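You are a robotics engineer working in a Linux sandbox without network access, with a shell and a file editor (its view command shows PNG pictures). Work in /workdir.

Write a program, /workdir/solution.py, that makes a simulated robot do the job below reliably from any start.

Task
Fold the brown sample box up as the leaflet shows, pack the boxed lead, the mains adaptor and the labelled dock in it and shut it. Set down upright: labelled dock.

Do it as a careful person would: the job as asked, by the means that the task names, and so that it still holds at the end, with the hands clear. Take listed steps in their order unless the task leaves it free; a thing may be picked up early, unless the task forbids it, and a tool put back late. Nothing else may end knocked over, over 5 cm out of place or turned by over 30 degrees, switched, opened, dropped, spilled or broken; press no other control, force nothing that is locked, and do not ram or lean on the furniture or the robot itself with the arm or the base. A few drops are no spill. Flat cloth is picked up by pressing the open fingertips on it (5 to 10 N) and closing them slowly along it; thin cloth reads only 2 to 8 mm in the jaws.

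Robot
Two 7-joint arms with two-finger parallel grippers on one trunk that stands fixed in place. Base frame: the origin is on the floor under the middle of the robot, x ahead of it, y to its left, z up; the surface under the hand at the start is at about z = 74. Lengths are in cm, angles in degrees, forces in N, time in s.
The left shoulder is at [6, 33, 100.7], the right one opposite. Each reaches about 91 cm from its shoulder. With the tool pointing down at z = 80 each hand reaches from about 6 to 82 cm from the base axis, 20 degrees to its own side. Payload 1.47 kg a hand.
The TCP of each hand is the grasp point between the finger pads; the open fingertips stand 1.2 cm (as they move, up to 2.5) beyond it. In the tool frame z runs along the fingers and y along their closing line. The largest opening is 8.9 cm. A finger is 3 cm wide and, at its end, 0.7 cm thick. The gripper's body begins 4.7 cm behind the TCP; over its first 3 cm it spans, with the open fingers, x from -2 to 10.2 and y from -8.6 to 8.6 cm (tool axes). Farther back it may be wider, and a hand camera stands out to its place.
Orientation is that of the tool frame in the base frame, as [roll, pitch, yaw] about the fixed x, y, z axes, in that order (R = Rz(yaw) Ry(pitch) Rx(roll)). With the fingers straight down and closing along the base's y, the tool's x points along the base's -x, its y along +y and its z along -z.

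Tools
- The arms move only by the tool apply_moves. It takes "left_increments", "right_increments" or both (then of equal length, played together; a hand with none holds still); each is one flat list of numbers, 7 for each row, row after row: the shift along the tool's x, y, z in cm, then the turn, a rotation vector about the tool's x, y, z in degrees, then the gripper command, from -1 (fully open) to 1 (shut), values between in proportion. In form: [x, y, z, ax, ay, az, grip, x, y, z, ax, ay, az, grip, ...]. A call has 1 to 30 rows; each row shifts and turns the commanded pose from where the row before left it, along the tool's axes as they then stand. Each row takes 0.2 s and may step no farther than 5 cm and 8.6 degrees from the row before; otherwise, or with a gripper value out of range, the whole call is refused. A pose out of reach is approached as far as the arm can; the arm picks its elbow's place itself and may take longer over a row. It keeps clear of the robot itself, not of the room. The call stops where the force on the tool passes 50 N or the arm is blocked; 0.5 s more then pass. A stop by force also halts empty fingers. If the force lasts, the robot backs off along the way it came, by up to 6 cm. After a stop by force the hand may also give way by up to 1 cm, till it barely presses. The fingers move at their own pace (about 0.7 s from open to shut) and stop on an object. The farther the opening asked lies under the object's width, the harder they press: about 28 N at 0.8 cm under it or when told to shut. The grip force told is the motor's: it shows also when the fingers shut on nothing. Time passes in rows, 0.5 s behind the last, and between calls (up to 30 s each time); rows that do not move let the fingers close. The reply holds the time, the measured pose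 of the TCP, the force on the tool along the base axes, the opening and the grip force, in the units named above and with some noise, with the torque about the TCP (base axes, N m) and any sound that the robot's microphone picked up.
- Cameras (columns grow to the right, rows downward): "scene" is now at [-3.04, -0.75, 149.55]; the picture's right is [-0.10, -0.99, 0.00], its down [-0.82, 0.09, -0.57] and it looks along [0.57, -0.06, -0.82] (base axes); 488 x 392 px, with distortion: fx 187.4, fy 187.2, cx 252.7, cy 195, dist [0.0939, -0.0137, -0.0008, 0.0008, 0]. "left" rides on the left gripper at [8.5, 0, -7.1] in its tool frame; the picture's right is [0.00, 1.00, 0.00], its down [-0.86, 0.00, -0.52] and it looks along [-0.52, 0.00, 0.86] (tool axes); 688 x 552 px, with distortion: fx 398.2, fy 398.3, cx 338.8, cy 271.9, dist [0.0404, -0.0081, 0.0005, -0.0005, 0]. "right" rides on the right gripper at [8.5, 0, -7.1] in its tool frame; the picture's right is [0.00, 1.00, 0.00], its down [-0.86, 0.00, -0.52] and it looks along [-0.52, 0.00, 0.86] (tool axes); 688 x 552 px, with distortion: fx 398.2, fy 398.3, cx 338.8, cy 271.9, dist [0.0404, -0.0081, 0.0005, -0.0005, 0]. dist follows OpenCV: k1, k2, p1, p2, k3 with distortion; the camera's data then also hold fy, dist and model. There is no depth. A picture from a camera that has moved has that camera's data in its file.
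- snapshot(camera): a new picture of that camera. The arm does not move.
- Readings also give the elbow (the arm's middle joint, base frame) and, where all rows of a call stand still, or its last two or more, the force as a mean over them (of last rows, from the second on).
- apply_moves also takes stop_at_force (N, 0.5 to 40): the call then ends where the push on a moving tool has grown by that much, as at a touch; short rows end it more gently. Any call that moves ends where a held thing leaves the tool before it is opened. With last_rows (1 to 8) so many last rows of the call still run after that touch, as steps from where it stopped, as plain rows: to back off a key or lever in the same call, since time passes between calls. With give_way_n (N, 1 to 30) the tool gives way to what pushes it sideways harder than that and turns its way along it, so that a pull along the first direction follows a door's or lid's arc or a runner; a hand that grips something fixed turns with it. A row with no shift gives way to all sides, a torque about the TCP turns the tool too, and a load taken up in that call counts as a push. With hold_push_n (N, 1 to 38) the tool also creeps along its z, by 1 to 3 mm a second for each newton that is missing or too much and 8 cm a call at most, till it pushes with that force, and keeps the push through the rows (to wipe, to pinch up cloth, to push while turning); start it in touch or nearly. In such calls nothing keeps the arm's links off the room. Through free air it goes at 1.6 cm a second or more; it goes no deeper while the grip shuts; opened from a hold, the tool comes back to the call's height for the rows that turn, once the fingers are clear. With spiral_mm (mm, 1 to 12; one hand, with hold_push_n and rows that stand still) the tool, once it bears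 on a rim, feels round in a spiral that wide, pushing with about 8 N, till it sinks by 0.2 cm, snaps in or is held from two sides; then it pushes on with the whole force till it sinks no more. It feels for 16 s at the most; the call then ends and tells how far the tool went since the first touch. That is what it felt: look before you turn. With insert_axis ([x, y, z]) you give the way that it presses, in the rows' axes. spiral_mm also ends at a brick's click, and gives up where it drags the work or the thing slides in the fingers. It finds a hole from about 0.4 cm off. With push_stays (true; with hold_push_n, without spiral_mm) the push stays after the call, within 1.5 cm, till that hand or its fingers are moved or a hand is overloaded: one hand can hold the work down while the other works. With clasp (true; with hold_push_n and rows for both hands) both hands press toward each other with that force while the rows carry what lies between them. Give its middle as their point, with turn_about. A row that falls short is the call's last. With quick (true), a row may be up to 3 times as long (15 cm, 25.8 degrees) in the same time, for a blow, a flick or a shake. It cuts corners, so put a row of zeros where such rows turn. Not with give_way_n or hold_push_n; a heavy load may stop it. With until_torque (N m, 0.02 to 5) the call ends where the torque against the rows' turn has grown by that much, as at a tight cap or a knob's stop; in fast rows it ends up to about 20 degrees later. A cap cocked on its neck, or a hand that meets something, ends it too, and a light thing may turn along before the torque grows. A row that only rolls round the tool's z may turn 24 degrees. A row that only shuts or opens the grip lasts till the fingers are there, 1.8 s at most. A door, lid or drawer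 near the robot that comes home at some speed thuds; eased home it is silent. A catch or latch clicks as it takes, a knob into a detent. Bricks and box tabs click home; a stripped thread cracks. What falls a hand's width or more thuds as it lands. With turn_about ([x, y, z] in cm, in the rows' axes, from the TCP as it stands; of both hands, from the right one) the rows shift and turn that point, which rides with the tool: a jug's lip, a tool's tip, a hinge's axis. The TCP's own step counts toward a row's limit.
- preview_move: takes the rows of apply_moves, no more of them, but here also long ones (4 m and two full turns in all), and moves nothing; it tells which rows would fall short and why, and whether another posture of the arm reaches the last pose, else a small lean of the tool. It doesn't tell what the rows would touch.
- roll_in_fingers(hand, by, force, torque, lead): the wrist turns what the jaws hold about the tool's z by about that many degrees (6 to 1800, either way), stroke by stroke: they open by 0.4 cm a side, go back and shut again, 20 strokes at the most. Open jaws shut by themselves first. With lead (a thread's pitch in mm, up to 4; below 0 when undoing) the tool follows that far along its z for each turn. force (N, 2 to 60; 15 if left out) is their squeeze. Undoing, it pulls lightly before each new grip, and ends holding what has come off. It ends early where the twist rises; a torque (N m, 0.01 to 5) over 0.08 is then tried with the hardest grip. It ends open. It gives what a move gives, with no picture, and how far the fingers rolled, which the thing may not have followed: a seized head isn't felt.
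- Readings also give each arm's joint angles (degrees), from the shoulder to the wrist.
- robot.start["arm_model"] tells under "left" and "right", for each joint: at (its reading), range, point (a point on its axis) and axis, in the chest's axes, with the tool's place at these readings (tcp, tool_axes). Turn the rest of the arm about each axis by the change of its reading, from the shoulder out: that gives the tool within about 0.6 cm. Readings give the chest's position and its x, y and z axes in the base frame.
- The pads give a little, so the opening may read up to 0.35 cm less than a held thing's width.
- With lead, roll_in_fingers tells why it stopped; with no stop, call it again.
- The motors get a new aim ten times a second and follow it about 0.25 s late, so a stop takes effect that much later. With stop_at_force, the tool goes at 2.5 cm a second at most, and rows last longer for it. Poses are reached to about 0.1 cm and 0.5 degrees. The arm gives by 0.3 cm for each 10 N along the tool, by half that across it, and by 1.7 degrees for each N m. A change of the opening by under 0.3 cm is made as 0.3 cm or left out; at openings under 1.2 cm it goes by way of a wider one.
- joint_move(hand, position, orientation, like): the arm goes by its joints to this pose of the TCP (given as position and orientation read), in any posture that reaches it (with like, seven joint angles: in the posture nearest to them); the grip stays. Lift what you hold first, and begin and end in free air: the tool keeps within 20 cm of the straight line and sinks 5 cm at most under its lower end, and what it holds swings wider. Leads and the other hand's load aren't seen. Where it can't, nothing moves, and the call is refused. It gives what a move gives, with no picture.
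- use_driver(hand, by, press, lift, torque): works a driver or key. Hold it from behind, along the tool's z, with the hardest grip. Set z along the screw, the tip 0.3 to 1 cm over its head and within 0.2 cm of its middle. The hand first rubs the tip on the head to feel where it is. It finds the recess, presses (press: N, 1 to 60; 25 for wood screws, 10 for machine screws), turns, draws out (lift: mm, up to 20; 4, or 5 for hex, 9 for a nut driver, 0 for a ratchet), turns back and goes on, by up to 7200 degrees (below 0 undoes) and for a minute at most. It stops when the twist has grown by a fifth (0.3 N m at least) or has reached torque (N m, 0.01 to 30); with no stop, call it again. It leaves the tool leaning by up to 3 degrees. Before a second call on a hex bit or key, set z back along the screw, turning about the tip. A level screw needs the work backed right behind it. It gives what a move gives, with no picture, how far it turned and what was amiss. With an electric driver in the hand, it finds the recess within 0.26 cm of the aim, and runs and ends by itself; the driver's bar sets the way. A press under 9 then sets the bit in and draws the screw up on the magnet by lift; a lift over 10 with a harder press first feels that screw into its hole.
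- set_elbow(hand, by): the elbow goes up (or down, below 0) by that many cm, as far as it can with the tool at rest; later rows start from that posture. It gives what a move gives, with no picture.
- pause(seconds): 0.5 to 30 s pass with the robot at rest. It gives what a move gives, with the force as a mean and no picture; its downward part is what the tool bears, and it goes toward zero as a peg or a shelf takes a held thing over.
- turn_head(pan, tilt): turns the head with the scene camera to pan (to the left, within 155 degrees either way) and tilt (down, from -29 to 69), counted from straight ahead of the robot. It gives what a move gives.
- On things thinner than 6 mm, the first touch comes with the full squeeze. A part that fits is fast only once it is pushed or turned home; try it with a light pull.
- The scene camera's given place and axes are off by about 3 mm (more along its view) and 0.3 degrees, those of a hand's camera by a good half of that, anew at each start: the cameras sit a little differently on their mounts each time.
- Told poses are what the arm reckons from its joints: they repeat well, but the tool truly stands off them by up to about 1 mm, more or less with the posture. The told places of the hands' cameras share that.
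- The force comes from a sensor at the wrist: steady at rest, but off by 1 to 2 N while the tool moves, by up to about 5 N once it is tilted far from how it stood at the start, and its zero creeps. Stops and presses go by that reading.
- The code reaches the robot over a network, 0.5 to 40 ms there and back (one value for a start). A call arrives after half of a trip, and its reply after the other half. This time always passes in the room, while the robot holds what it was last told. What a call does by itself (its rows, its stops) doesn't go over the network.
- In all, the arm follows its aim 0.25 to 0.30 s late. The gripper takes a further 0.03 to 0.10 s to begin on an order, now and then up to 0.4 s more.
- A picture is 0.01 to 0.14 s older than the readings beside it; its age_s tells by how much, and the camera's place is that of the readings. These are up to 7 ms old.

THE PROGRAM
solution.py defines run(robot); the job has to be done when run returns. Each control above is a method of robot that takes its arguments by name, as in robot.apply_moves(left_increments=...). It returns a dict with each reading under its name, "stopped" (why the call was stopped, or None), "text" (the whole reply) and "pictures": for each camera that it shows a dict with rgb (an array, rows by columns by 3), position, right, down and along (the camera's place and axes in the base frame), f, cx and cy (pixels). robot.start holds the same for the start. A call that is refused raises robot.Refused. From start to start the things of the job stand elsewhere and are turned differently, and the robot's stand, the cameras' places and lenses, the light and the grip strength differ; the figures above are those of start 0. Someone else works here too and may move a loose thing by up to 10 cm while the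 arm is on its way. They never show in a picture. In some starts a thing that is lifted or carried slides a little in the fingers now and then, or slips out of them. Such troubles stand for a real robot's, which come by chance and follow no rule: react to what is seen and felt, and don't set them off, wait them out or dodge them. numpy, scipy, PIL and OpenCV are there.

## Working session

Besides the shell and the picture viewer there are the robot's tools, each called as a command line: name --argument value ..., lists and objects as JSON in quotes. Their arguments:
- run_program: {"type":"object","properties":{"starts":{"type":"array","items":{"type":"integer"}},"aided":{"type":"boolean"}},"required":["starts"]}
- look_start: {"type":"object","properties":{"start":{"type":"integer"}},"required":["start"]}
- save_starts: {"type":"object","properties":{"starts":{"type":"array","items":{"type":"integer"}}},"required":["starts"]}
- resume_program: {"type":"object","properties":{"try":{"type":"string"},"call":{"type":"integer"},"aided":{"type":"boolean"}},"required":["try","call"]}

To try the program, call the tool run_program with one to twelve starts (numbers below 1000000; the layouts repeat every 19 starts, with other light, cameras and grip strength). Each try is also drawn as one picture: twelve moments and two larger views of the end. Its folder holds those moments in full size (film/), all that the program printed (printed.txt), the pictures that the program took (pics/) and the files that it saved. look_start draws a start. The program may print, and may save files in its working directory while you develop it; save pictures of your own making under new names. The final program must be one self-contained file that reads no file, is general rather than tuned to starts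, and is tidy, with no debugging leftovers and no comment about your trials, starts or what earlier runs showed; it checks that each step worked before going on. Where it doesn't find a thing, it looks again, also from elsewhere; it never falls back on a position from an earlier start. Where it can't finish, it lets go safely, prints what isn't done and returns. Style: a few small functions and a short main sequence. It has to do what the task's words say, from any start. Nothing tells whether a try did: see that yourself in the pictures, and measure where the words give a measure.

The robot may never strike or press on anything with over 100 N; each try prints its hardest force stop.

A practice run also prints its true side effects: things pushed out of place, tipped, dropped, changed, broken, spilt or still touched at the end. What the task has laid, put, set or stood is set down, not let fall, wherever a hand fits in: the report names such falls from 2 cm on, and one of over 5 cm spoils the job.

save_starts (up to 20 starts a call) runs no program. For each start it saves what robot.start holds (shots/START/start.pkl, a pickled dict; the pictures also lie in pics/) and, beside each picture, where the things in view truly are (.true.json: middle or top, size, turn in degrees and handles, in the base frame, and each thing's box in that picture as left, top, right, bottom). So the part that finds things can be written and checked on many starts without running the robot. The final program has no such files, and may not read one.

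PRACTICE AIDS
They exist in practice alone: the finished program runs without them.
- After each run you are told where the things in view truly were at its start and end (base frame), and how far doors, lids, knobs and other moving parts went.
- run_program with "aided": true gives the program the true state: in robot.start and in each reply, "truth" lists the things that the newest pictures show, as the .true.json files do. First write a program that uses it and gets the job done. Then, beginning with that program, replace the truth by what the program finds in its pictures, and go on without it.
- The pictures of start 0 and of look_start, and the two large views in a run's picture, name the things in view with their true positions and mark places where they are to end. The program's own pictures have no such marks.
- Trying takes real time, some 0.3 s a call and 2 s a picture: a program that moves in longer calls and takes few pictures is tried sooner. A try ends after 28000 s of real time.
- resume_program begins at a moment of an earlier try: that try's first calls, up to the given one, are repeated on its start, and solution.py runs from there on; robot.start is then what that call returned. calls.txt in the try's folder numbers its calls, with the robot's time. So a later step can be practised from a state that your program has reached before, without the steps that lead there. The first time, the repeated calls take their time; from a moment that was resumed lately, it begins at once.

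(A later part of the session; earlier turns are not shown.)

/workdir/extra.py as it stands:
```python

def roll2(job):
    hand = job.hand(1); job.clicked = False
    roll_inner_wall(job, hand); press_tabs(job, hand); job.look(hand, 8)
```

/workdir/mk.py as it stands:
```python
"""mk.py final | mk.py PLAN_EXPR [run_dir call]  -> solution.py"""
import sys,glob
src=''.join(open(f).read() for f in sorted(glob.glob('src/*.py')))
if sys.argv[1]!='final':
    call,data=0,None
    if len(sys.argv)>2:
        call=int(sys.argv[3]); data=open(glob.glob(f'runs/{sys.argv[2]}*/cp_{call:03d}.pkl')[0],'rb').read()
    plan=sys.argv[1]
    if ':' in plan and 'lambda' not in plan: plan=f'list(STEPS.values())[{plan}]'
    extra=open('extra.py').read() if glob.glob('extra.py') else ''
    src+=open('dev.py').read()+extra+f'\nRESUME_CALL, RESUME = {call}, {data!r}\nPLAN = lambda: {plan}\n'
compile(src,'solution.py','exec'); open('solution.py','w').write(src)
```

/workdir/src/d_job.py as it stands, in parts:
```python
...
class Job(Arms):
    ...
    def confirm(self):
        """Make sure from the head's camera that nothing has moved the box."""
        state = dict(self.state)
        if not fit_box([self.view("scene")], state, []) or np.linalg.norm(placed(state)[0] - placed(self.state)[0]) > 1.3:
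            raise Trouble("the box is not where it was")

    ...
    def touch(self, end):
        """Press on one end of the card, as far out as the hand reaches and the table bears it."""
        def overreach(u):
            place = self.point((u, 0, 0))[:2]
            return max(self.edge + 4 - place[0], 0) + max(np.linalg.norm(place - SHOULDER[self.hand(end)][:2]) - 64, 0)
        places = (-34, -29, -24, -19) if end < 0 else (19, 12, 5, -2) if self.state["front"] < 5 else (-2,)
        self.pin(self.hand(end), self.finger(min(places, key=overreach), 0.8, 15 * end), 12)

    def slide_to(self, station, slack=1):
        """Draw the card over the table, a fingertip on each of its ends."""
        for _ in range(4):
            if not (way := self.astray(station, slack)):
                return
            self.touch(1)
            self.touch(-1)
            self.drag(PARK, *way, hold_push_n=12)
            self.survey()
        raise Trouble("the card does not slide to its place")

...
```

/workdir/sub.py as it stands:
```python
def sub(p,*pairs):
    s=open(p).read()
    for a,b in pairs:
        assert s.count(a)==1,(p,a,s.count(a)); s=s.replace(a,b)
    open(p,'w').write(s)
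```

```bash
cd /workdir && rm -f extra.py; n=$(grep -n "Not yet" runs/047_start3/log.txt | tail -1 | cut -d: -f1); sed -n "$((n-16)),$((n+16))p" runs/047_start3/log.txt | sed -e 's/  */ /g; s/\[ /[/g; s/ \]/]/g; s/apply //' | grep -v "snaps\|park<" | cut -c1-260; grep -h "pick\|carry\|set_down" runs/048_start14/log.txt | grep -v "take_front\|carry_to\|snaps" | sed -e 's/  */ /g; s/\[ /[/g; s/ \]/]/g; s/apply //' | cut -c1-180 | tail -9
```

```text
477 1069s travel<sight<locate r[48.8 -39.2 102.] F[-0.2 0.8 -0.2] w8.9/0 q[-2 -23 -6 138 0 46 -9] e[-0.8 -33.3 129.7] 
 ITEM labelled dock score 0.87 (56.2,-34.2,30) ([56.3, -34.2, 76.8], 123.0, 0)
479 1072s travel<sight<locate r[56.3 -34. 93.4] F[-0.3 0.9 0.1] w6.4/0 q[4 8 -5 113 0 59 -32] e[15.3 -32.8 129.] 
 ITEM labelled dock score 0.96 (56.3,-34.4,32) ([56.3, -34.2, 76.8], 123.0, 0)
481 1073s pick<pack_item<pack r[56.5 -34.4 84.4] F[0. 0.4 0.2] w6.4/0 
482 1077s pick<pack_item<pack r[56.5 -34.3 77.] F[-0.1 1. 0.1] w6.4/0 
483 1079s grip<pick<pack_item r[56.5 -34.3 77.] F[0. 1.1 0.3] w4.3/28 
484 1080s carry<pack_item<pack r[56.4 -34.4 84.6] F[0. 0.8 -0.3] w3.1/0 {dock[56.9 -35.2 76.8 124. 0.]} STOP stopped in row 5 (right hand): the held thing left the tool; the commanded pose is now the measured one 
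488 1085s turn_ survey<pack_item<pack 
 FIT 124cm 0.1s (43.3,20.9,89.1) err(0.1,-0.0,0.1) tilt 0/0 fr=89/90 to=90/89 in=90/90 ba=26/26 fl=56/56 s+=91/90 w+=91/90 e++=85/90 e-+=86/85 s-=91/90 w-=92/91 e+-=86/90 e--=85/84
## Not yet: stopped in row 5 (right hand): the held thing left the tool; the commanded pose is now the measured one
490 1088s travel<sight<locate r[48.7 -39.8 102.] F[-0.2 0.7 -0.3] w8.9/0 q[-2 -23 -7 138 1 46 -10] e[-0.8 -33.4 129.7] 
 ITEM labelled dock score 0.87 (57.2,-35.0,34) ([56.9, -35.2, 76.8], 124.0, 0)
492 1091s travel<sight<locate r[57.2 -35. 93.3] F[0. 0.8 0.3] w6.4/0 q[4 10 -6 111 2 60 -37] e[16.1 -32.9 128.7] 
 ITEM labelled dock score 0.94 (56.9,-35.4,34) ([56.9, -35.2, 76.8], 124.0, 0)
494 1093s pick<pack_item<pack r[57. -35.4 84.4] F[0.3 0.6 0.2] w6.4/0 
495 1096s pick<pack_item<pack r[57. -35.4 77.] F[-0.1 1.1 0.5] w6.4/0 
496 1098s grip<pick<pack_item r[57. -35.4 77.] F[0.3 1.1 0.6] w4.4/28 
497 1105s carry<pack_item<pack r[43.9 4.5 94.] F[-0.2 1. -0.5] w4.3/28 {dock[43.9 4.5 93.8 165. 0.]} 
498 1107s carry<pack_item<pack r[39.5 17.7 94.] F[0.4 0.7 -0.4] w4.3/28 {dock[39.6 17.7 93.8 179. 0.]} 
 FIT 115cm 0.1s (43.2,20.9,89.2) err(0.0,-0.0,0.2) tilt 0/0 fr=89/90 to=90/89 in=90/90 ba=26/26 fl=56/56 s+=91/90 w+=91/90 e++=85/90 e-+=86/85 s-=92/90 w-=92/91 e+-=86/90 e--=85/84
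500 1114s set_down<carry<pack_item r[39.5 17.7 79.3] F[0.2 0.9 -0.3] w4.3/28 {dock[39.6 17.7 79.1 179. 0.]} 
501 1115s set_down<carry<pack_item r[39.5 17.7 78.3] F[0.3 0.9 -0.3] w4.3/28 {dock[39.6 17.7 78.1 179. 0.]} 
502 1119s set_down<carry<pack_item r[39.6 17.7 76.9] F[0.3 1. 0.4] w4.3/28 {dock[39.6 17.7 76.7 179. 0.]} STOP stopped in row 15 (right hand): the force on the tool changed by as much as was asked; the commanded pose now lies on the row's line, as far along as
538 1166s pick<pack_item<pack r[50.1 -17.3 84.4] F[0.2 -0.2 0.] w6.4/0 
539 1170s pick<pack_item<pack r[50.1 -17.3 77.] F[0.2 -0.2 -0.5] w6.4/0 
540 1171s grip<pick<pack_item r[50.1 -17.3 77.] F[0.3 -0.3 -0.1] w4.4/27 
541 1178s carry<pack_item<pack r[41.5 12.6 93.8] F[0.6 -0.7 -1.2] w4.4/27 {dock[41.4 12.5 93.6 -30. 0.]} 
542 1179s carry<pack_item<pack r[39.4 19.8 93.8] F[0.4 0.1 -0.7] w4.4/27 {dock[39.3 19.6 93.6 0. 1.]} 
544 1186s set_down<carry<pack_item r[39.4 19.7 79.2] F[0.3 -0.4 -0.6] w4.4/27 {dock[39.4 19.5 78.9 0. 1.]} 
545 1187s set_down<carry<pack_item r[39.5 19.7 78.2] F[0.2 -0.3 -0.3] w4.4/27 {dock[39.4 19.5 77.9 0. 1.]} 
546 1190s set_down<carry<pack_item r[39.5 19.7 77.] F[0.4 -0.4 0.3] w4.4/28 {dock[39.5 19.6 76.8 0. 1.]} STOP stopped in row 13 (right hand): the force on the tool changed by as mu
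547 1192s grip<set_down<carry r[39.5 19.7 77.] F[0.3 -0.3 -0.1] w5.8/0 
```

```bash
cd /workdir && cat > ed.py <<'EOF'
from sub import sub
sub('src/d_job.py',
('''            self.touch(-1)
''','''            self.touch(-1)
            self.confirm()
'''))
EOF
python3 ed.py && python3 mk.py 0:
```

```text
(no output)
```

run_program --starts '[1,4,8,13,15,16,17,18]' --aided true

```text
start 1: the program ran to its end; ended at 1087 s after 478 calls; force stops 0; side effects: none; picture: runs/054_start1/film.png
truly, at the start (base frame, cm): brown sample box middle [39.5, 22.0, 74.1], turned -161.0 degrees; boxed lead middle [55.9, -24.7, 75.4], turned -52.0 degrees; brown sample box inside top [39.6, 21.9, 74.3], turned -161.0 degrees; mains adaptor middle [49.2, -29.5, 75.7], turned -57.0 degrees; labelled dock middle [42.4, -34.5, 76.8], turned -50.0 degrees; yellow tray middle [49.2, -29.5, 74.6], turned -54.0 degrees; brown sample box lid flap middle [50.7, -10.1, 74.1], turned to -0.0 degrees (shut 90.0, open 0.0); brown sample box right lid wing middle [34.8, -4.5, 74.1], turned to 0.0 degrees (shut 90.0, open 0.0); brown sample box lid middle [47.1, 0.2, 74.1], turned to 0.0 degrees (shut 90.0, open 0.0); brown sample box back wall middle [43.4, 10.9, 74.1], turned to -0.0 degrees (shut 90.0, open 0.0); brown sample box right back ear middle [29.7, 6.7, 74.1], turned to 0.0 degrees (shut 90.0, open 0.0); brown sample box right side middle [26.0, 17.3, 74.1], turned to 0.0 degrees (shut 90.0, open 0.0); brown sample box left back ear middle [56.8, 16.1, 74.1], turned to 0.0 degrees (shut 90.0, open 0.0); brown sample box front wall middle [35.7, 33.2, 74.1], turned to -0.0 degrees (shut 90.0, open 0.0); brown sample box right front ear middle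 [22.3, 28.0, 74.1], turned to -0.0 degrees (shut 90.0, open 0.0); brown sample box left side middle [53.1, 26.7, 74.1], turned to 0.0 degrees (shut 90.0, open 0.0)
truly, at the end (base frame, cm): yellow tray middle [49.2, -29.5, 74.6], turned -54.0 degrees; brown sample box wall top middle [43.4, 29.3, 80.4], turned to 94.6 degrees (shut 90.0, open 0.0); brown sample box front wall middle [43.4, 29.6, 77.3], turned to 89.6 degrees (shut 90.0, open 0.0); polishing cloth middle [79.4, -42.8, 76.2], its own corners [[79.2, -40.4, 74.3], [69.8, -43.6, 74.1], [81.6, -39.5, 79.1], [90.9, -44.0, 74.1]], 19% lying open; brown sample box inner wall middle [43.4, 28.9, 77.3], turned to 85.6 degrees (shut 90.0, open 0.0); brown sample box lid flap middle [43.4, 28.5, 77.1], turned to 84.8 degrees (shut 90.0, open 0.0); brown sample box lid middle [43.2, 20.2, 80.1], turned to 94.1 degrees (shut 90.0, open 0.0); grey t-shirt middle [77.7, 56.7, 78.4], its own corners (two of the hem, then the upper outer ends) [[78.5, 47.3, 74.3], [75.9, 57.7, 74.2], [90.2, 48.6, 75.2], [71.8, 49.9, 74.1]], the middle of its top edge [80.9, 67.6, 74.4], 12% lying open; brown sample box right side middle [32.0, 21.2, 77.3], turned to 89.8 degrees (shut 90.0, open 0.0)
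truly, parts that move: brown sample box lid flap turns from 90 (shut) to 0 (open) degrees: -0 at the start, -0 to 111.9 on the way, 84.8 at the end; brown sample box right lid wing turns from 90 (shut) to 0 (open) degrees: 0 at the start, 0 to 153.9 on the way, 90.3 at the end; brown sample box lid turns from 90 (shut) to 0 (open) degrees: 0 at the start, -1.6 to 94.2 on the way, 94.1 at the end; brown sample box back wall turns from 90 (shut) to 0 (open) degrees: -0 at the start, -0.9 to 90.4 on the way, 88.1 at the end; brown sample box right back ear turns from 90 (shut) to 0 (open) degrees: 0 at the start, -47.8 to 145.3 on the way, 89.5 at the end; brown sample box right side turns from 90 (shut) to 0 (open) degrees: 0 at the start, 0 to 152 on the way, 89.8 at the end; brown sample box left back ear turns from 90 (shut) to 0 (open) degrees: 0 at the start, -41.7 to 145.4 on the way, 89.5 at the end; brown sample box front wall turns from 90 (shut) to 0 (open) degrees: -0 at the start, -0.4 to 90.6 on the way, 89.6 at the end
DONE
t=1085 calls=478 (43.1,21.2,88.6) err(-0.1,0.3,0.6) tilt 0/0 fr=91/90 to=89/95 in=90/86 ba=89/88 li=91/94 fl=87/85 s+=90/90 w+=92/90 e++=86/90 e-+=86/90 s-=92/90 w-=93/91 e+-=86/90 e--=88/90

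start 4: the program ran to its end; ended at 286 s after 136 calls; force stops 0; side effects: none; picture: runs/054_start4/film.png
truly, at the start (base frame, cm): brown sample box middle [47.7, 21.6, 74.1], turned -176.0 degrees; boxed lead middle [46.5, -40.1, 75.4], turned -144.0 degrees; brown sample box inside top [47.7, 21.4, 74.3], turned -176.0 degrees; mains adaptor middle [41.9, -33.3, 75.7], turned -149.0 degrees; labelled dock middle [37.1, -26.3, 76.8], turned -142.0 degrees; brown sample box lid middle [49.3, -1.5, 74.1], turned to 0.0 degrees (shut 90.0, open 0.0); yellow tray middle [41.9, -33.3, 74.6], turned -146.0 degrees; brown sample box back wall middle [48.5, 9.8, 74.1], turned to -0.0 degrees (shut 90.0, open 0.0); brown sample box right lid wing middle [36.2, -2.8, 74.1], turned to 0.0 degrees (shut 90.0, open 0.0); brown sample box right back ear middle [34.2, 9.4, 74.1], turned to 0.0 degrees (shut 90.0, open 0.0); brown sample box lid flap middle [50.1, -12.3, 74.1], turned to -0.0 degrees (shut 90.0, open 0.0); brown sample box left lid wing middle [62.5, -0.9, 74.1], turned to 0.0 degrees (shut 90.0, open 0.0); brown sample box left back ear middle [62.8, 11.4, 74.1], turned to 0.0 degrees (shut 90.0, open 0.0); brown sample box right side middle [33.4, 20.6, 74.1], turned to 0.0 degrees (shut 90.0, open 0.0); polishing cloth middle [74.4, -42.8, 76.2], its own corners [[74.2, -40.5, 74.3], [64.8, -43.6, 74.1], [76.6, -39.5, 79.1], [85.9, -44.0, 74.1]], 19% lying open; box leaflet middle [77.3, 12.2, 87.3], turned -90.0 degrees
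truly, at the end (base frame, cm): brown sample box middle [49.5, 25.5, 74.2], turned -179.0 degrees; boxed lead middle [46.5, -40.1, 75.4], turned -144.0 degrees; brown sample box inside top [49.5, 25.3, 74.3], turned -179.0 degrees; mains adaptor middle [41.9, -33.3, 75.7], turned -149.0 degrees; labelled dock middle [37.1, -26.3, 76.8], turned -142.0 degrees; yellow tray middle [41.9, -33.3, 74.6], turned -146.0 degrees; brown sample box inner wall middle [49.2, 44.2, 74.1], turned to 0.0 degrees (shut 90.0, open 0.0); brown sample box right front ear middle [36.8, 36.2, 77.3], turned to -28.4 degrees (shut 90.0, open 0.0); brown sample box wall top middle [49.3, 40.8, 74.2], turned to -0.0 degrees (shut 90.0, open 0.0); polishing cloth middle [74.4, -42.8, 76.2], its own corners [[74.2, -40.5, 74.3], [64.8, -43.6, 74.1], [76.6, -39.5, 79.1], [85.9, -44.0, 74.1]], 19% lying open; brown sample box front wall middle [49.3, 37.3, 74.2], turned to 0.0 degrees (shut 90.0, open 0.0); brown sample box lid flap middle [49.9, -8.5, 74.2], turned to 0.0 degrees (shut 90.0, open 0.0); grey t-shirt middle [72.8, 56.6, 78.4], its own corners (two of the hem, then the upper outer ends) [[73.5, 47.3, 74.3], [70.9, 57.7, 74.2], [85.2, 48.6, 75.2], [66.8, 49.8, 74.1]], the middle of its top edge [75.9, 67.6, 74.4], 12% lying open; brown sample box right side middle [38.3, 25.3, 77.3], turned to 89.7 degrees (shut 90.0, open 0.0); brown sample box left front ear middle [63.6, 36.9, 74.2], turned to 0.0 degrees (shut 90.0, open 0.0); brown sample box lid middle [49.8, 2.3, 74.1], turned to -0.0 degrees (shut 90.0, open 0.0)
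truly, parts that move: brown sample box lid turns from 90 (shut) to 0 (open) degrees: 0 at the start, 0 to 0 on the way, -0 at the end; brown sample box back wall turns from 90 (shut) to 0 (open) degrees: -0 at the start, -0 to -0 on the way, -0 at the end; brown sample box right lid wing turns from 90 (shut) to 0 (open) degrees: 0 at the start, 0 to 0 on the way, 0 at the end; brown sample box right back ear turns from 90 (shut) to 0 (open) degrees: 0 at the start, -54.8 to 0 on the way, -28.4 at the end; brown sample box lid flap turns from 90 (shut) to 0 (open) degrees: -0 at the start, -0 to -0 on the way, 0 at the end; brown sample box left lid wing turns from 90 (shut) to 0 (open) degrees: 0 at the start, 0 to 0 on the way, 0 at the end; brown sample box left back ear turns from 90 (shut) to 0 (open) degrees: 0 at the start, 0 to 0 on the way, 0 at the end; brown sample box right side turns from 90 (shut) to 0 (open) degrees: 0 at the start, 0 to 154 on the way, 89.7 at the end
Not yet: something is in the fingers' way
Not yet: something is in the fingers' way
Not yet: something is in the fingers' way
Not yet: something is in the fingers' way
TROUBLE something is in the fingers' way
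t=286 calls=136 (49.5,25.6,90.6) err(0.0,0.1,-0.4) tilt 0/0 s+=90/90 e++=-29/-28 e-+=-7/-28

start 8: the program ran to its end; ended at 1090 s after 473 calls; force stops 0; side effects: none; picture: runs/054_start8/film.png
truly, at the start (base frame, cm): brown sample box middle [35.4, 20.0, 74.1], turned 178.0 degrees; boxed lead middle [29.3, -26.8, 75.4], turned 2.0 degrees; brown sample box inside top [35.4, 19.8, 74.3], turned 178.0 degrees; mains adaptor middle [29.3, -35.0, 75.7], turned -3.0 degrees; labelled dock middle [29.2, -43.5, 76.8], turned 4.0 degrees; brown sample box left back ear middle [49.4, 8.3, 74.1], turned to 0.0 degrees (shut 90.0, open 0.0); brown sample box back wall middle [35.1, 8.2, 74.1], turned to -0.0 degrees (shut 90.0, open 0.0); brown sample box left lid wing middle [47.9, -3.9, 74.1], turned to 0.0 degrees (shut 90.0, open 0.0); brown sample box left side middle [49.7, 19.6, 74.1], turned to 0.0 degrees (shut 90.0, open 0.0); brown sample box lid middle [34.8, -3.1, 74.1], turned to 0.0 degrees (shut 90.0, open 0.0); brown sample box left front ear middle [50.0, 30.9, 74.1], turned to -0.0 degrees (shut 90.0, open 0.0); brown sample box lid flap middle [34.5, -14.0, 74.1], turned to -0.0 degrees (shut 90.0, open 0.0); brown sample box right back ear middle [20.8, 9.1, 74.1], turned to 0.0 degrees (shut 90.0, open 0.0); brown sample box front wall middle [35.7, 31.8, 74.1], turned to -0.0 degrees (shut 90.0, open 0.0); yellow tray middle [29.3, -35.0, 74.6], turned 0.0 degrees; brown sample box right lid wing middle [21.6, -3.2, 74.1], turned to 0.0 degrees (shut 90.0, open 0.0)
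truly, at the end (base frame, cm): polishing cloth middle [74.4, -42.8, 76.2], its own corners [[74.2, -40.5, 74.3], [64.8, -43.6, 74.1], [76.6, -39.5, 79.1], [85.9, -44.0, 74.1]], 19% lying open; brown sample box wall top middle [43.2, 29.7, 80.4], turned to 94.5 degrees (shut 90.0, open 0.0); brown sample box front wall middle [43.2, 30.0, 77.3], turned to 89.6 degrees (shut 90.0, open 0.0); yellow tray middle [29.2, -35.0, 74.6], turned 0.0 degrees; brown sample box inner wall middle [43.2, 29.4, 77.3], turned to 85.9 degrees (shut 90.0, open 0.0); brown sample box lid flap middle [43.2, 28.9, 77.1], turned to 84.5 degrees (shut 90.0, open 0.0); grey t-shirt middle [72.8, 56.6, 78.4], its own corners (two of the hem, then the upper outer ends) [[73.5, 47.3, 74.3], [70.9, 57.7, 74.2], [85.2, 48.6, 75.2], [66.8, 49.8, 74.1]], the middle of its top edge [75.9, 67.6, 74.4], 12% lying open; box leaflet middle [81.4, -4.2, 87.3], turned -73.0 degrees; brown sample box lid middle [43.2, 20.6, 80.1], turned to 94.2 degrees (shut 90.0, open 0.0); brown sample box right side middle [32.0, 21.3, 77.3], turned to 89.8 degrees (shut 90.0, open 0.0); brown sample box right lid wing middle [32.5, 20.9, 77.7], turned to 90.8 degrees (shut 90.0, open 0.0)
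truly, parts that move: brown sample box left back ear turns from 90 (shut) to 0 (open) degrees: 0 at the start, -37.1 to 141.1 on the way, 90 at the end; brown sample box back wall turns from 90 (shut) to 0 (open) degrees: -0 at the start, -4.9 to 90.4 on the way, 88.1 at the end; brown sample box left lid wing turns from 90 (shut) to 0 (open) degrees: 0 at the start, 0 to 154.9 on the way, 91 at the end; brown sample box left side turns from 90 (shut) to 0 (open) degrees: 0 at the start, 0 to 149.4 on the way, 89.8 at the end; brown sample box lid turns from 90 (shut) to 0 (open) degrees: 0 at the start, -1.2 to 94.2 on the way, 94.2 at the end; brown sample box left front ear turns from 90 (shut) to 0 (open) degrees: -0 at the start, -37.2 to 145.3 on the way, 89.6 at the end; brown sample box lid flap turns from 90 (shut) to 0 (open) degrees: -0 at the start, -0 to 111.7 on the way, 84.5 at the end; brown sample box right back ear turns from 90 (shut) to 0 (open) degrees: 0 at the start, -52.3 to 143.3 on the way, 89.5 at the end
DONE
t=1088 calls=473 (43.1,21.4,90.3) err(-0.1,0.1,0.3) tilt 0/0 fr=90/90 to=90/94 in=90/86 ba=89/88 li=91/94 fl=87/84 s+=90/90 w+=91/91 e++=86/90 e-+=86/90 s-=91/90 w-=91/91 e+-=86/90 e--=86/90

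start 13: the program ran to its end; ended at 1073 s after 478 calls; force stops 0; side effects: none; picture: runs/054_start13/film.png
truly, at the start (base frame, cm): brown sample box middle [44.6, 25.9, 74.1], turned -160.0 degrees; boxed lead middle [54.4, -23.2, 75.4], turned -57.0 degrees; brown sample box inside top [44.7, 25.7, 74.3], turned -160.0 degrees; mains adaptor middle [47.4, -27.4, 75.7], turned -62.0 degrees; labelled dock middle [40.1, -31.7, 76.8], turned -55.0 degrees; brown sample box back wall middle [48.7, 14.8, 74.1], turned to -0.0 degrees (shut 90.0, open 0.0); brown sample box lid middle [52.6, 4.2, 74.1], turned to 0.0 degrees (shut 90.0, open 0.0); brown sample box left back ear middle [61.9, 20.3, 74.1], turned to 0.0 degrees (shut 90.0, open 0.0); yellow tray middle [47.4, -27.4, 74.6], turned -59.0 degrees; brown sample box right back ear middle [35.1, 10.4, 74.1], turned to 0.0 degrees (shut 90.0, open 0.0); brown sample box left lid wing middle [65.1, 8.4, 74.1], turned to 0.0 degrees (shut 90.0, open 0.0); brown sample box left side middle [58.1, 30.8, 74.1], turned to 0.0 degrees (shut 90.0, open 0.0); brown sample box right lid wing middle [40.4, -0.7, 74.1], turned to 0.0 degrees (shut 90.0, open 0.0); brown sample box right side middle [31.2, 21.0, 74.1], turned to 0.0 degrees (shut 90.0, open 0.0); brown sample box lid flap middle [56.4, -6.0, 74.1], turned to -0.0 degrees (shut 90.0, open 0.0); brown sample box front wall middle [40.5, 37.0, 74.1], turned to -0.0 degrees (shut 90.0, open 0.0)
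truly, at the end (base frame, cm): yellow tray middle [47.4, -27.4, 74.6], turned -59.0 degrees; polishing cloth middle [74.4, -37.8, 76.2], its own corners [[74.2, -35.5, 74.3], [64.8, -38.6, 74.1], [76.6, -34.5, 79.1], [85.9, -39.0, 74.1]], 19% lying open; brown sample box wall top middle [43.2, 29.8, 80.4], turned to 94.7 degrees (shut 90.0, open 0.0); brown sample box front wall middle [43.2, 30.1, 77.3], turned to 89.6 degrees (shut 90.0, open 0.0); brown sample box inner wall middle [43.2, 29.4, 77.3], turned to 85.5 degrees (shut 90.0, open 0.0); brown sample box lid flap middle [43.2, 29.0, 77.5], turned to 86.3 degrees (shut 90.0, open 0.0); grey t-shirt middle [72.8, 61.6, 78.4], its own corners (two of the hem, then the upper outer ends) [[73.5, 52.3, 74.3], [70.9, 62.7, 74.2], [85.2, 53.6, 75.2], [66.8, 54.8, 74.1]], the middle of its top edge [75.9, 72.6, 74.4], 12% lying open; brown sample box lid middle [43.2, 20.7, 80.3], turned to 92.7 degrees (shut 90.0, open 0.0); brown sample box right lid wing middle [32.5, 21.1, 77.9], turned to 91.0 degrees (shut 90.0, open 0.0); brown sample box right side middle [32.0, 21.4, 77.3], turned to 89.8 degrees (shut 90.0, open 0.0)
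truly, parts that move: brown sample box back wall turns from 90 (shut) to 0 (open) degrees: -0 at the start, -0.4 to 90.4 on the way, 88 at the end; brown sample box lid turns from 90 (shut) to 0 (open) degrees: 0 at the start, -1.6 to 92.7 on the way, 92.7 at the end; brown sample box left back ear turns from 90 (shut) to 0 (open) degrees: 0 at the start, -29 to 143 on the way, 89.5 at the end; brown sample box right back ear turns from 90 (shut) to 0 (open) degrees: 0 at the start, -48.5 to 144.8 on the way, 89.5 at the end; brown sample box left lid wing turns from 90 (shut) to 0 (open) degrees: 0 at the start, 0 to 155.8 on the way, 91.2 at the end; brown sample box left side turns from 90 (shut) to 0 (open) degrees: 0 at the start, 0 to 147.4 on the way, 89.8 at the end; brown sample box right lid wing turns from 90 (shut) to 0 (open) degrees: 0 at the start, 0 to 154.9 on the way, 91 at the end; brown sample box right side turns from 90 (shut) to 0 (open) degrees: 0 at the start, 0 to 152.2 on the way, 89.8 at the end
DONE
t=1071 calls=478 (43.2,21.7,90.0) err(-0.0,0.3,0.0) tilt 0/0 fr=86/90 to=90/95 in=90/86 ba=90/88 li=91/93 fl=87/86 s+=90/90 w+=91/91 e++=86/90 e-+=86/90 s-=90/90 w-=91/91 e+-=86/90 e--=86/90

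start 15: the program ran to its end; ended at 1034 s after 465 calls; force stops 0; side effects: none; picture: runs/054_start15/film.png
truly, at the start (base frame, cm): brown sample box middle [44.5, 28.0, 74.1], turned -176.0 degrees; boxed lead middle [61.6, -18.5, 75.4], turned 8.0 degrees; brown sample box inside top [44.6, 27.8, 74.3], turned -176.0 degrees; mains adaptor middle [62.4, -26.6, 75.7], turned 3.0 degrees; labelled dock middle [63.2, -35.1, 76.8], turned 10.0 degrees; brown sample box back wall middle [45.3, 16.2, 74.1], turned to -0.0 degrees (shut 90.0, open 0.0); brown sample box right back ear middle [31.0, 15.8, 74.1], turned to 0.0 degrees (shut 90.0, open 0.0); brown sample box lid flap middle [46.7, -5.9, 74.1], turned to -0.0 degrees (shut 90.0, open 0.0); brown sample box lid middle [46.0, 4.9, 74.1], turned to 0.0 degrees (shut 90.0, open 0.0); brown sample box right side middle [30.3, 27.1, 74.1], turned to -0.0 degrees (shut 90.0, open 0.0); brown sample box left back ear middle [59.5, 17.6, 74.1], turned to 0.0 degrees (shut 90.0, open 0.0); brown sample box right lid wing middle [32.9, 3.7, 74.1], turned to 0.0 degrees (shut 90.0, open 0.0); brown sample box left side middle [58.8, 28.9, 74.1], turned to 0.0 degrees (shut 90.0, open 0.0); brown sample box front wall middle [43.8, 39.8, 74.1], turned to -0.0 degrees (shut 90.0, open 0.0); brown sample box left lid wing middle [59.1, 5.3, 74.1], turned to 0.0 degrees (shut 90.0, open 0.0); yellow tray middle [62.4, -26.6, 74.6], turned 6.0 degrees
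truly, at the end (base frame, cm): yellow tray middle [62.4, -26.6, 74.6], turned 6.0 degrees; brown sample box wall top middle [43.1, 29.7, 80.4], turned to 94.5 degrees (shut 90.0, open 0.0); brown sample box front wall middle [43.2, 30.1, 77.3], turned to 89.6 degrees (shut 90.0, open 0.0); brown sample box inner wall middle [43.1, 29.4, 77.3], turned to 85.8 degrees (shut 90.0, open 0.0); brown sample box lid flap middle [43.1, 28.9, 77.6], turned to 86.2 degrees (shut 90.0, open 0.0); polishing cloth middle [84.4, -37.8, 76.2], its own corners [[84.2, -35.4, 74.3], [74.8, -38.6, 74.1], [86.6, -34.5, 79.1], [95.9, -39.0, 74.1]], 19% lying open; brown sample box lid middle [43.0, 20.7, 80.4], turned to 92.6 degrees (shut 90.0, open 0.0); brown sample box right lid wing middle [32.3, 21.2, 77.9], turned to 90.5 degrees (shut 90.0, open 0.0); brown sample box right side middle [31.9, 21.5, 77.3], turned to 89.8 degrees (shut 90.0, open 0.0)
truly, parts that move: brown sample box back wall turns from 90 (shut) to 0 (open) degrees: -0 at the start, -6.2 to 90.4 on the way, 88 at the end; brown sample box right back ear turns from 90 (shut) to 0 (open) degrees: 0 at the start, -56 to 143.8 on the way, 89.6 at the end; brown sample box lid flap turns from 90 (shut) to 0 (open) degrees: -0 at the start, -0 to 114.5 on the way, 86.2 at the end; brown sample box lid turns from 90 (shut) to 0 (open) degrees: 0 at the start, -1.4 to 92.6 on the way, 92.6 at the end; brown sample box right side turns from 90 (shut) to 0 (open) degrees: -0 at the start, -0 to 154.3 on the way, 89.8 at the end; brown sample box left back ear turns from 90 (shut) to 0 (open) degrees: 0 at the start, -27.9 to 141.9 on the way, 89.5 at the end; brown sample box right lid wing turns from 90 (shut) to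 0 (open) degrees: 0 at the start, 0 to 154 on the way, 90.5 at the end; brown sample box left side turns from 90 (shut) to 0 (open) degrees: 0 at the start, 0 to 147.1 on the way, 89.8 at the end
DONE
t=1032 calls=465 (42.5,21.7,89.5) err(-0.5,0.3,0.5) tilt 0/0 fr=87/90 to=90/94 in=90/86 ba=90/88 li=91/93 fl=87/86 s+=93/90 w+=91/90 e++=86/90 e-+=85/90 s-=88/90 w-=93/92 e+-=86/90 e--=85/90

start 16: the program ran to its end; ended at 896 s after 392 calls; force stops 0; side effects: none; picture: runs/054_start16/film.png
truly, at the start (base frame, cm): brown sample box middle [53.4, 24.5, 74.1], turned -171.0 degrees; boxed lead middle [50.1, -20.6, 75.4], turned -20.0 degrees; brown sample box inside top [53.5, 24.4, 74.3], turned -171.0 degrees; mains adaptor middle [47.0, -28.2, 75.7], turned -25.0 degrees; labelled dock middle [43.8, -36.1, 76.8], turned -18.0 degrees; yellow tray middle [47.0, -28.2, 74.6], turned -22.0 degrees; brown sample box right lid wing middle [44.2, -0.8, 74.1], turned to 0.0 degrees (shut 90.0, open 0.0); brown sample box lid flap middle [58.9, -9.0, 74.1], turned to -0.0 degrees (shut 90.0, open 0.0); brown sample box right side middle [39.3, 22.2, 74.1], turned to 0.0 degrees (shut 90.0, open 0.0); brown sample box right back ear middle [41.1, 11.1, 74.1], turned to 0.0 degrees (shut 90.0, open 0.0); brown sample box back wall middle [55.3, 12.9, 74.1], turned to -0.0 degrees (shut 90.0, open 0.0); brown sample box lid middle [57.1, 1.7, 74.1], turned to 0.0 degrees (shut 90.0, open 0.0); brown sample box right front ear middle [37.5, 33.4, 74.1], turned to -0.0 degrees (shut 90.0, open 0.0); brown sample box front wall middle [51.5, 36.2, 74.1], turned to -0.0 degrees (shut 90.0, open 0.0); brown sample box wall top middle [51.0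, 39.7, 74.1], turned to -0.0 degrees (shut 90.0, open 0.0); brown sample box left side middle [67.6, 26.8, 74.1], turned to 0.0 degrees (shut 90.0, open 0.0)
truly, at the end (base frame, cm): brown sample box middle [48.8, 26.9, 77.9], turned 180.0 degrees; boxed lead middle [50.6, -16.0, 75.4], turned -20.0 degrees; brown sample box inside top [48.8, 26.7, 78.0], turned 180.0 degrees; mains adaptor middle [47.6, -23.6, 75.7], turned -25.0 degrees; labelled dock middle [44.4, -31.5, 76.8], turned -18.0 degrees; yellow tray middle [47.6, -23.6, 74.6], turned -22.0 degrees; brown sample box wall top middle [48.9, 31.6, 87.2], turned to 85.9 degrees (shut 90.0, open 0.0); brown sample box front wall middle [48.9, 33.3, 84.5], turned to 89.6 degrees (shut 90.0, open 0.0); brown sample box inner wall middle [48.9, 32.6, 84.3], turned to 93.4 degrees (shut 90.0, open 0.0); brown sample box lid flap middle [48.8, -6.2, 74.2], turned to 0.2 degrees (shut 90.0, open 0.0); brown sample box right side middle [37.7, 25.5, 80.8], turned to 89.2 degrees (shut 90.0, open 0.0); polishing cloth middle [84.4, -37.8, 76.2], its own corners [[84.2, -35.4, 74.3], [74.8, -38.6, 74.1], [86.6, -34.5, 79.1], [95.9, -39.0, 74.1]], 19% lying open; brown sample box left side middle [60.0, 25.5, 80.8], turned to 89.2 degrees (shut 90.0, open 0.0)
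truly, parts that move: brown sample box right lid wing turns from 90 (shut) to 0 (open) degrees: 0 at the start, 0 to 0.3 on the way, 0.3 at the end; brown sample box lid flap turns from 90 (shut) to 0 (open) degrees: -0 at the start, -0 to 0.4 on the way, 0.2 at the end; brown sample box right side turns from 90 (shut) to 0 (open) degrees: 0 at the start, 0 to 152.1 on the way, 89.2 at the end; brown sample box right back ear turns from 90 (shut) to 0 (open) degrees: 0 at the start, -48.4 to 144.6 on the way, 84.3 at the end; brown sample box back wall turns from 90 (shut) to 0 (open) degrees: -0 at the start, -1.3 to 78.1 on the way, 26.3 at the end; brown sample box lid turns from 90 (shut) to 0 (open) degrees: 0 at the start, -1.3 to 1 on the way, -0.7 at the end; brown sample box right front ear turns from 90 (shut) to 0 (open) degrees: -0 at the start, -48.5 to 143.1 on the way, 89.6 at the end; brown sample box front wall turns from 90 (shut) to 0 (open) degrees: -0 at the start, -0.9 to 90.7 on the way, 89.6 at the end
Not yet: it does not stay as it should
Not yet: something is in the fingers' way
Not yet: it does not stay as it should
Not yet: something is in the fingers' way
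TROUBLE something is in the fingers' way
t=896 calls=392 (48.8,27.8,89.9) err(-0.0,0.9,-0.1) tilt 26/26 fr=89/90 to=90/86 in=90/93 ba=26/26 s+=90/89 e++=85/90 e-+=86/84 s-=90/89 e+-=86/90 e--=85/85

start 17: the program ran to its end; ended at 1072 s after 478 calls; force stops 0; side effects: none; picture: runs/054_start17/film.png
truly, at the start (base frame, cm): brown sample box middle [42.6, 20.2, 74.1], turned 165.0 degrees; boxed lead middle [56.4, -36.0, 75.4], turned -110.0 degrees; brown sample box inside top [42.5, 20.0, 74.3], turned 165.0 degrees; mains adaptor middle [48.8, -32.9, 75.7], turned -115.0 degrees; labelled dock middle [40.9, -29.6, 76.8], turned -108.0 degrees; brown sample box lid flap middle [33.9, -12.7, 74.1], turned to -0.0 degrees (shut 90.0, open 0.0); brown sample box lid middle [36.6, -2.2, 74.1], turned to -0.0 degrees (shut 90.0, open 0.0); brown sample box back wall middle [39.5, 8.7, 74.1], turned to -0.0 degrees (shut 90.0, open 0.0); yellow tray middle [48.8, -32.9, 74.6], turned -112.0 degrees; brown sample box left lid wing middle [49.3, -5.9, 74.1], turned to 0.0 degrees (shut 90.0, open 0.0); brown sample box left back ear middle [53.5, 5.6, 74.1], turned to 0.0 degrees (shut 90.0, open 0.0); brown sample box left side middle [56.4, 16.5, 74.1], turned to 0.0 degrees (shut 90.0, open 0.0); brown sample box right lid wing middle [23.8, 0.8, 74.1], turned to 0.0 degrees (shut 90.0, open 0.0); brown sample box right back ear middle [25.9, 12.9, 74.1], turned to 0.0 degrees (shut 90.0, open 0.0); brown sample box front wall middle [45.6, 31.6, 74.1], turned to -0.0 degrees (shut 90.0, open 0.0); brown sample box right side middle [28.7, 23.8, 74.1], turned to 0.0 degrees (shut 90.0, open 0.0)
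truly, at the end (base frame, cm): yellow tray middle [48.8, -32.8, 74.6], turned -113.0 degrees; brown sample box wall top middle [43.3, 29.5, 80.4], turned to 94.5 degrees (shut 90.0, open 0.0); brown sample box front wall middle [43.3, 29.8, 77.3], turned to 89.6 degrees (shut 90.0, open 0.0); brown sample box inner wall middle [43.3, 29.1, 77.3], turned to 85.9 degrees (shut 90.0, open 0.0); polishing cloth middle [79.4, -42.8, 76.2], its own corners [[79.2, -40.4, 74.3], [69.8, -43.6, 74.1], [81.6, -39.5, 79.1], [90.9, -44.0, 74.1]], 19% lying open; brown sample box lid flap middle [43.3, 28.7, 77.1], turned to 84.5 degrees (shut 90.0, open 0.0); brown sample box lid middle [43.1, 20.4, 80.1], turned to 94.2 degrees (shut 90.0, open 0.0); grey t-shirt middle [77.7, 56.7, 78.4], its own corners (two of the hem, then the upper outer ends) [[78.5, 47.3, 74.3], [75.9, 57.7, 74.2], [90.2, 48.6, 75.2], [71.8, 49.9, 74.1]], the middle of its top edge [80.9, 67.6, 74.4], 12% lying open; box leaflet middle [84.1, -3.5, 87.3], turned -89.0 degrees; brown sample box right side middle [32.0, 21.3, 77.3], turned to 89.8 degrees (shut 90.0, open 0.0); brown sample box right lid wing middle [32.4, 20.9, 77.7], turned to 90.5 degrees (shut 90.0, open 0.0)
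truly, parts that move: brown sample box lid flap turns from 90 (shut) to 0 (open) degrees: -0 at the start, -0 to 110.7 on the way, 84.5 at the end; brown sample box lid turns from 90 (shut) to 0 (open) degrees: -0 at the start, -1.3 to 94.2 on the way, 94.2 at the end; brown sample box back wall turns from 90 (shut) to 0 (open) degrees: -0 at the start, -0.8 to 90.4 on the way, 88.1 at the end; brown sample box left lid wing turns from 90 (shut) to 0 (open) degrees: 0 at the start, 0 to 156.2 on the way, 91.8 at the end; brown sample box left back ear turns from 90 (shut) to 0 (open) degrees: 0 at the start, -27.9 to 142.2 on the way, 89.5 at the end; brown sample box left side turns from 90 (shut) to 0 (open) degrees: 0 at the start, 0 to 147.2 on the way, 89.8 at the end; brown sample box right lid wing turns from 90 (shut) to 0 (open) degrees: 0 at the start, 0 to 154.1 on the way, 90.5 at the end; brown sample box right back ear turns from 90 (shut) to 0 (open) degrees: 0 at the start, -50.8 to 145 on the way, 89.5 at the end
DONE
t=1071 calls=478 (43.2,21.3,89.0) err(0.1,0.2,0.0) tilt 0/0 fr=90/90 to=90/94 in=90/86 ba=89/88 li=91/94 fl=87/84 s+=90/90 w+=91/90 e++=86/90 e-+=87/90 s-=90/90 w-=92/92 e+-=86/90 e--=86/90

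start 18: the program ran to its end; ended at 1102 s after 484 calls; force stops 0; side effects: none; picture: runs/054_start18/film.png
truly, at the start (base frame, cm): brown sample box middle [44.5, 24.1, 74.1], turned 179.0 degrees; boxed lead middle [55.5, -32.1, 75.4], turned -126.0 degrees; brown sample box inside top [44.5, 24.0, 74.3], turned 179.0 degrees; mains adaptor middle [49.1, -27.0, 75.7], turned -131.0 degrees; labelled dock middle [42.5, -21.7, 76.8], turned -124.0 degrees; brown sample box left side middle [58.8, 23.8, 74.1], turned to 0.0 degrees (shut 90.0, open 0.0); brown sample box left back ear middle [58.5, 12.5, 74.1], turned to 0.0 degrees (shut 90.0, open 0.0); brown sample box back wall middle [44.2, 12.3, 74.1], turned to -0.0 degrees (shut 90.0, open 0.0); brown sample box left front ear middle [59.0, 35.0, 74.1], turned to -0.0 degrees (shut 90.0, open 0.0); brown sample box front wall middle [44.8, 35.9, 74.1], turned to -0.0 degrees (shut 90.0, open 0.0); brown sample box wall top middle [44.9, 39.4, 74.1], turned to -0.0 degrees (shut 90.0, open 0.0); brown sample box left lid wing middle [57.0, 0.3, 74.1], turned to 0.0 degrees (shut 90.0, open 0.0); brown sample box lid middle [43.9, 1.0, 74.1], turned to 0.0 degrees (shut 90.0, open 0.0); brown sample box inner wall middle [44.9, 42.9, 74.1], turned to -0.0 degrees (shut 90.0, open 0.0); brown sample box right side middle [30.2, 24.5, 74.1], turned to 0.0 degrees (shut 90.0, open 0.0); brown sample box right back ear middle [29.9, 13.2, 74.1], turned to 0.0 degrees (shut 90.0, open 0.0)
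truly, at the end (base frame, cm): yellow tray middle [49.1, -27.0, 74.6], turned -128.0 degrees; polishing cloth middle [74.4, -37.8, 76.2], its own corners [[74.2, -35.5, 74.3], [64.8, -38.6, 74.1], [76.6, -34.5, 79.1], [85.9, -39.0, 74.1]], 19% lying open; brown sample box wall top middle [43.4, 28.8, 80.4], turned to 94.5 degrees (shut 90.0, open 0.0); brown sample box front wall middle [43.4, 29.1, 77.3], turned to 89.6 degrees (shut 90.0, open 0.0); brown sample box inner wall middle [43.4, 28.5, 77.3], turned to 85.8 degrees (shut 90.0, open 0.0); brown sample box lid flap middle [43.4, 28.0, 77.2], turned to 84.9 degrees (shut 90.0, open 0.0); grey t-shirt middle [72.8, 61.6, 78.4], its own corners (two of the hem, then the upper outer ends) [[73.5, 52.3, 74.3], [70.9, 62.7, 74.2], [85.2, 53.6, 75.2], [66.8, 54.8, 74.1]], the middle of its top edge [75.9, 72.6, 74.4], 12% lying open; brown sample box lid middle [43.2, 19.8, 80.2], turned to 93.8 degrees (shut 90.0, open 0.0)
truly, parts that move: brown sample box left side turns from 90 (shut) to 0 (open) degrees: 0 at the start, 0 to 156.3 on the way, 89.8 at the end; brown sample box left back ear turns from 90 (shut) to 0 (open) degrees: 0 at the start, -62.3 to 143.3 on the way, 89.5 at the end; brown sample box back wall turns from 90 (shut) to 0 (open) degrees: -0 at the start, -6.3 to 90.4 on the way, 88.1 at the end; brown sample box left front ear turns from 90 (shut) to 0 (open) degrees: -0 at the start, -62.3 to 145.1 on the way, 89.6 at the end; brown sample box front wall turns from 90 (shut) to 0 (open) degrees: -0 at the start, -0.5 to 90.4 on the way, 89.6 at the end; brown sample box wall top turns from 90 (shut) to 0 (open) degrees: -0 at the start, -0 to 98.2 on the way, 94.5 at the end; brown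 sample box left lid wing turns from 90 (shut) to 0 (open) degrees: 0 at the start, 0 to 156.1 on the way, 91.5 at the end; brown sample box lid turns from 90 (shut) to 0 (open) degrees: 0 at the start, -1.6 to 93.9 on the way, 93.8 at the end
Not yet: it does not stay as it should
DONE
t=1100 calls=484 (43.2,20.7,88.9) err(0.0,0.2,-0.1) tilt 0/0 fr=90/90 to=90/94 in=90/86 ba=89/88 li=91/94 fl=87/85 s+=90/90 w+=91/91 e++=86/90 e-+=86/90 s-=92/90 w-=92/92 e+-=86/90 e--=85/90
```

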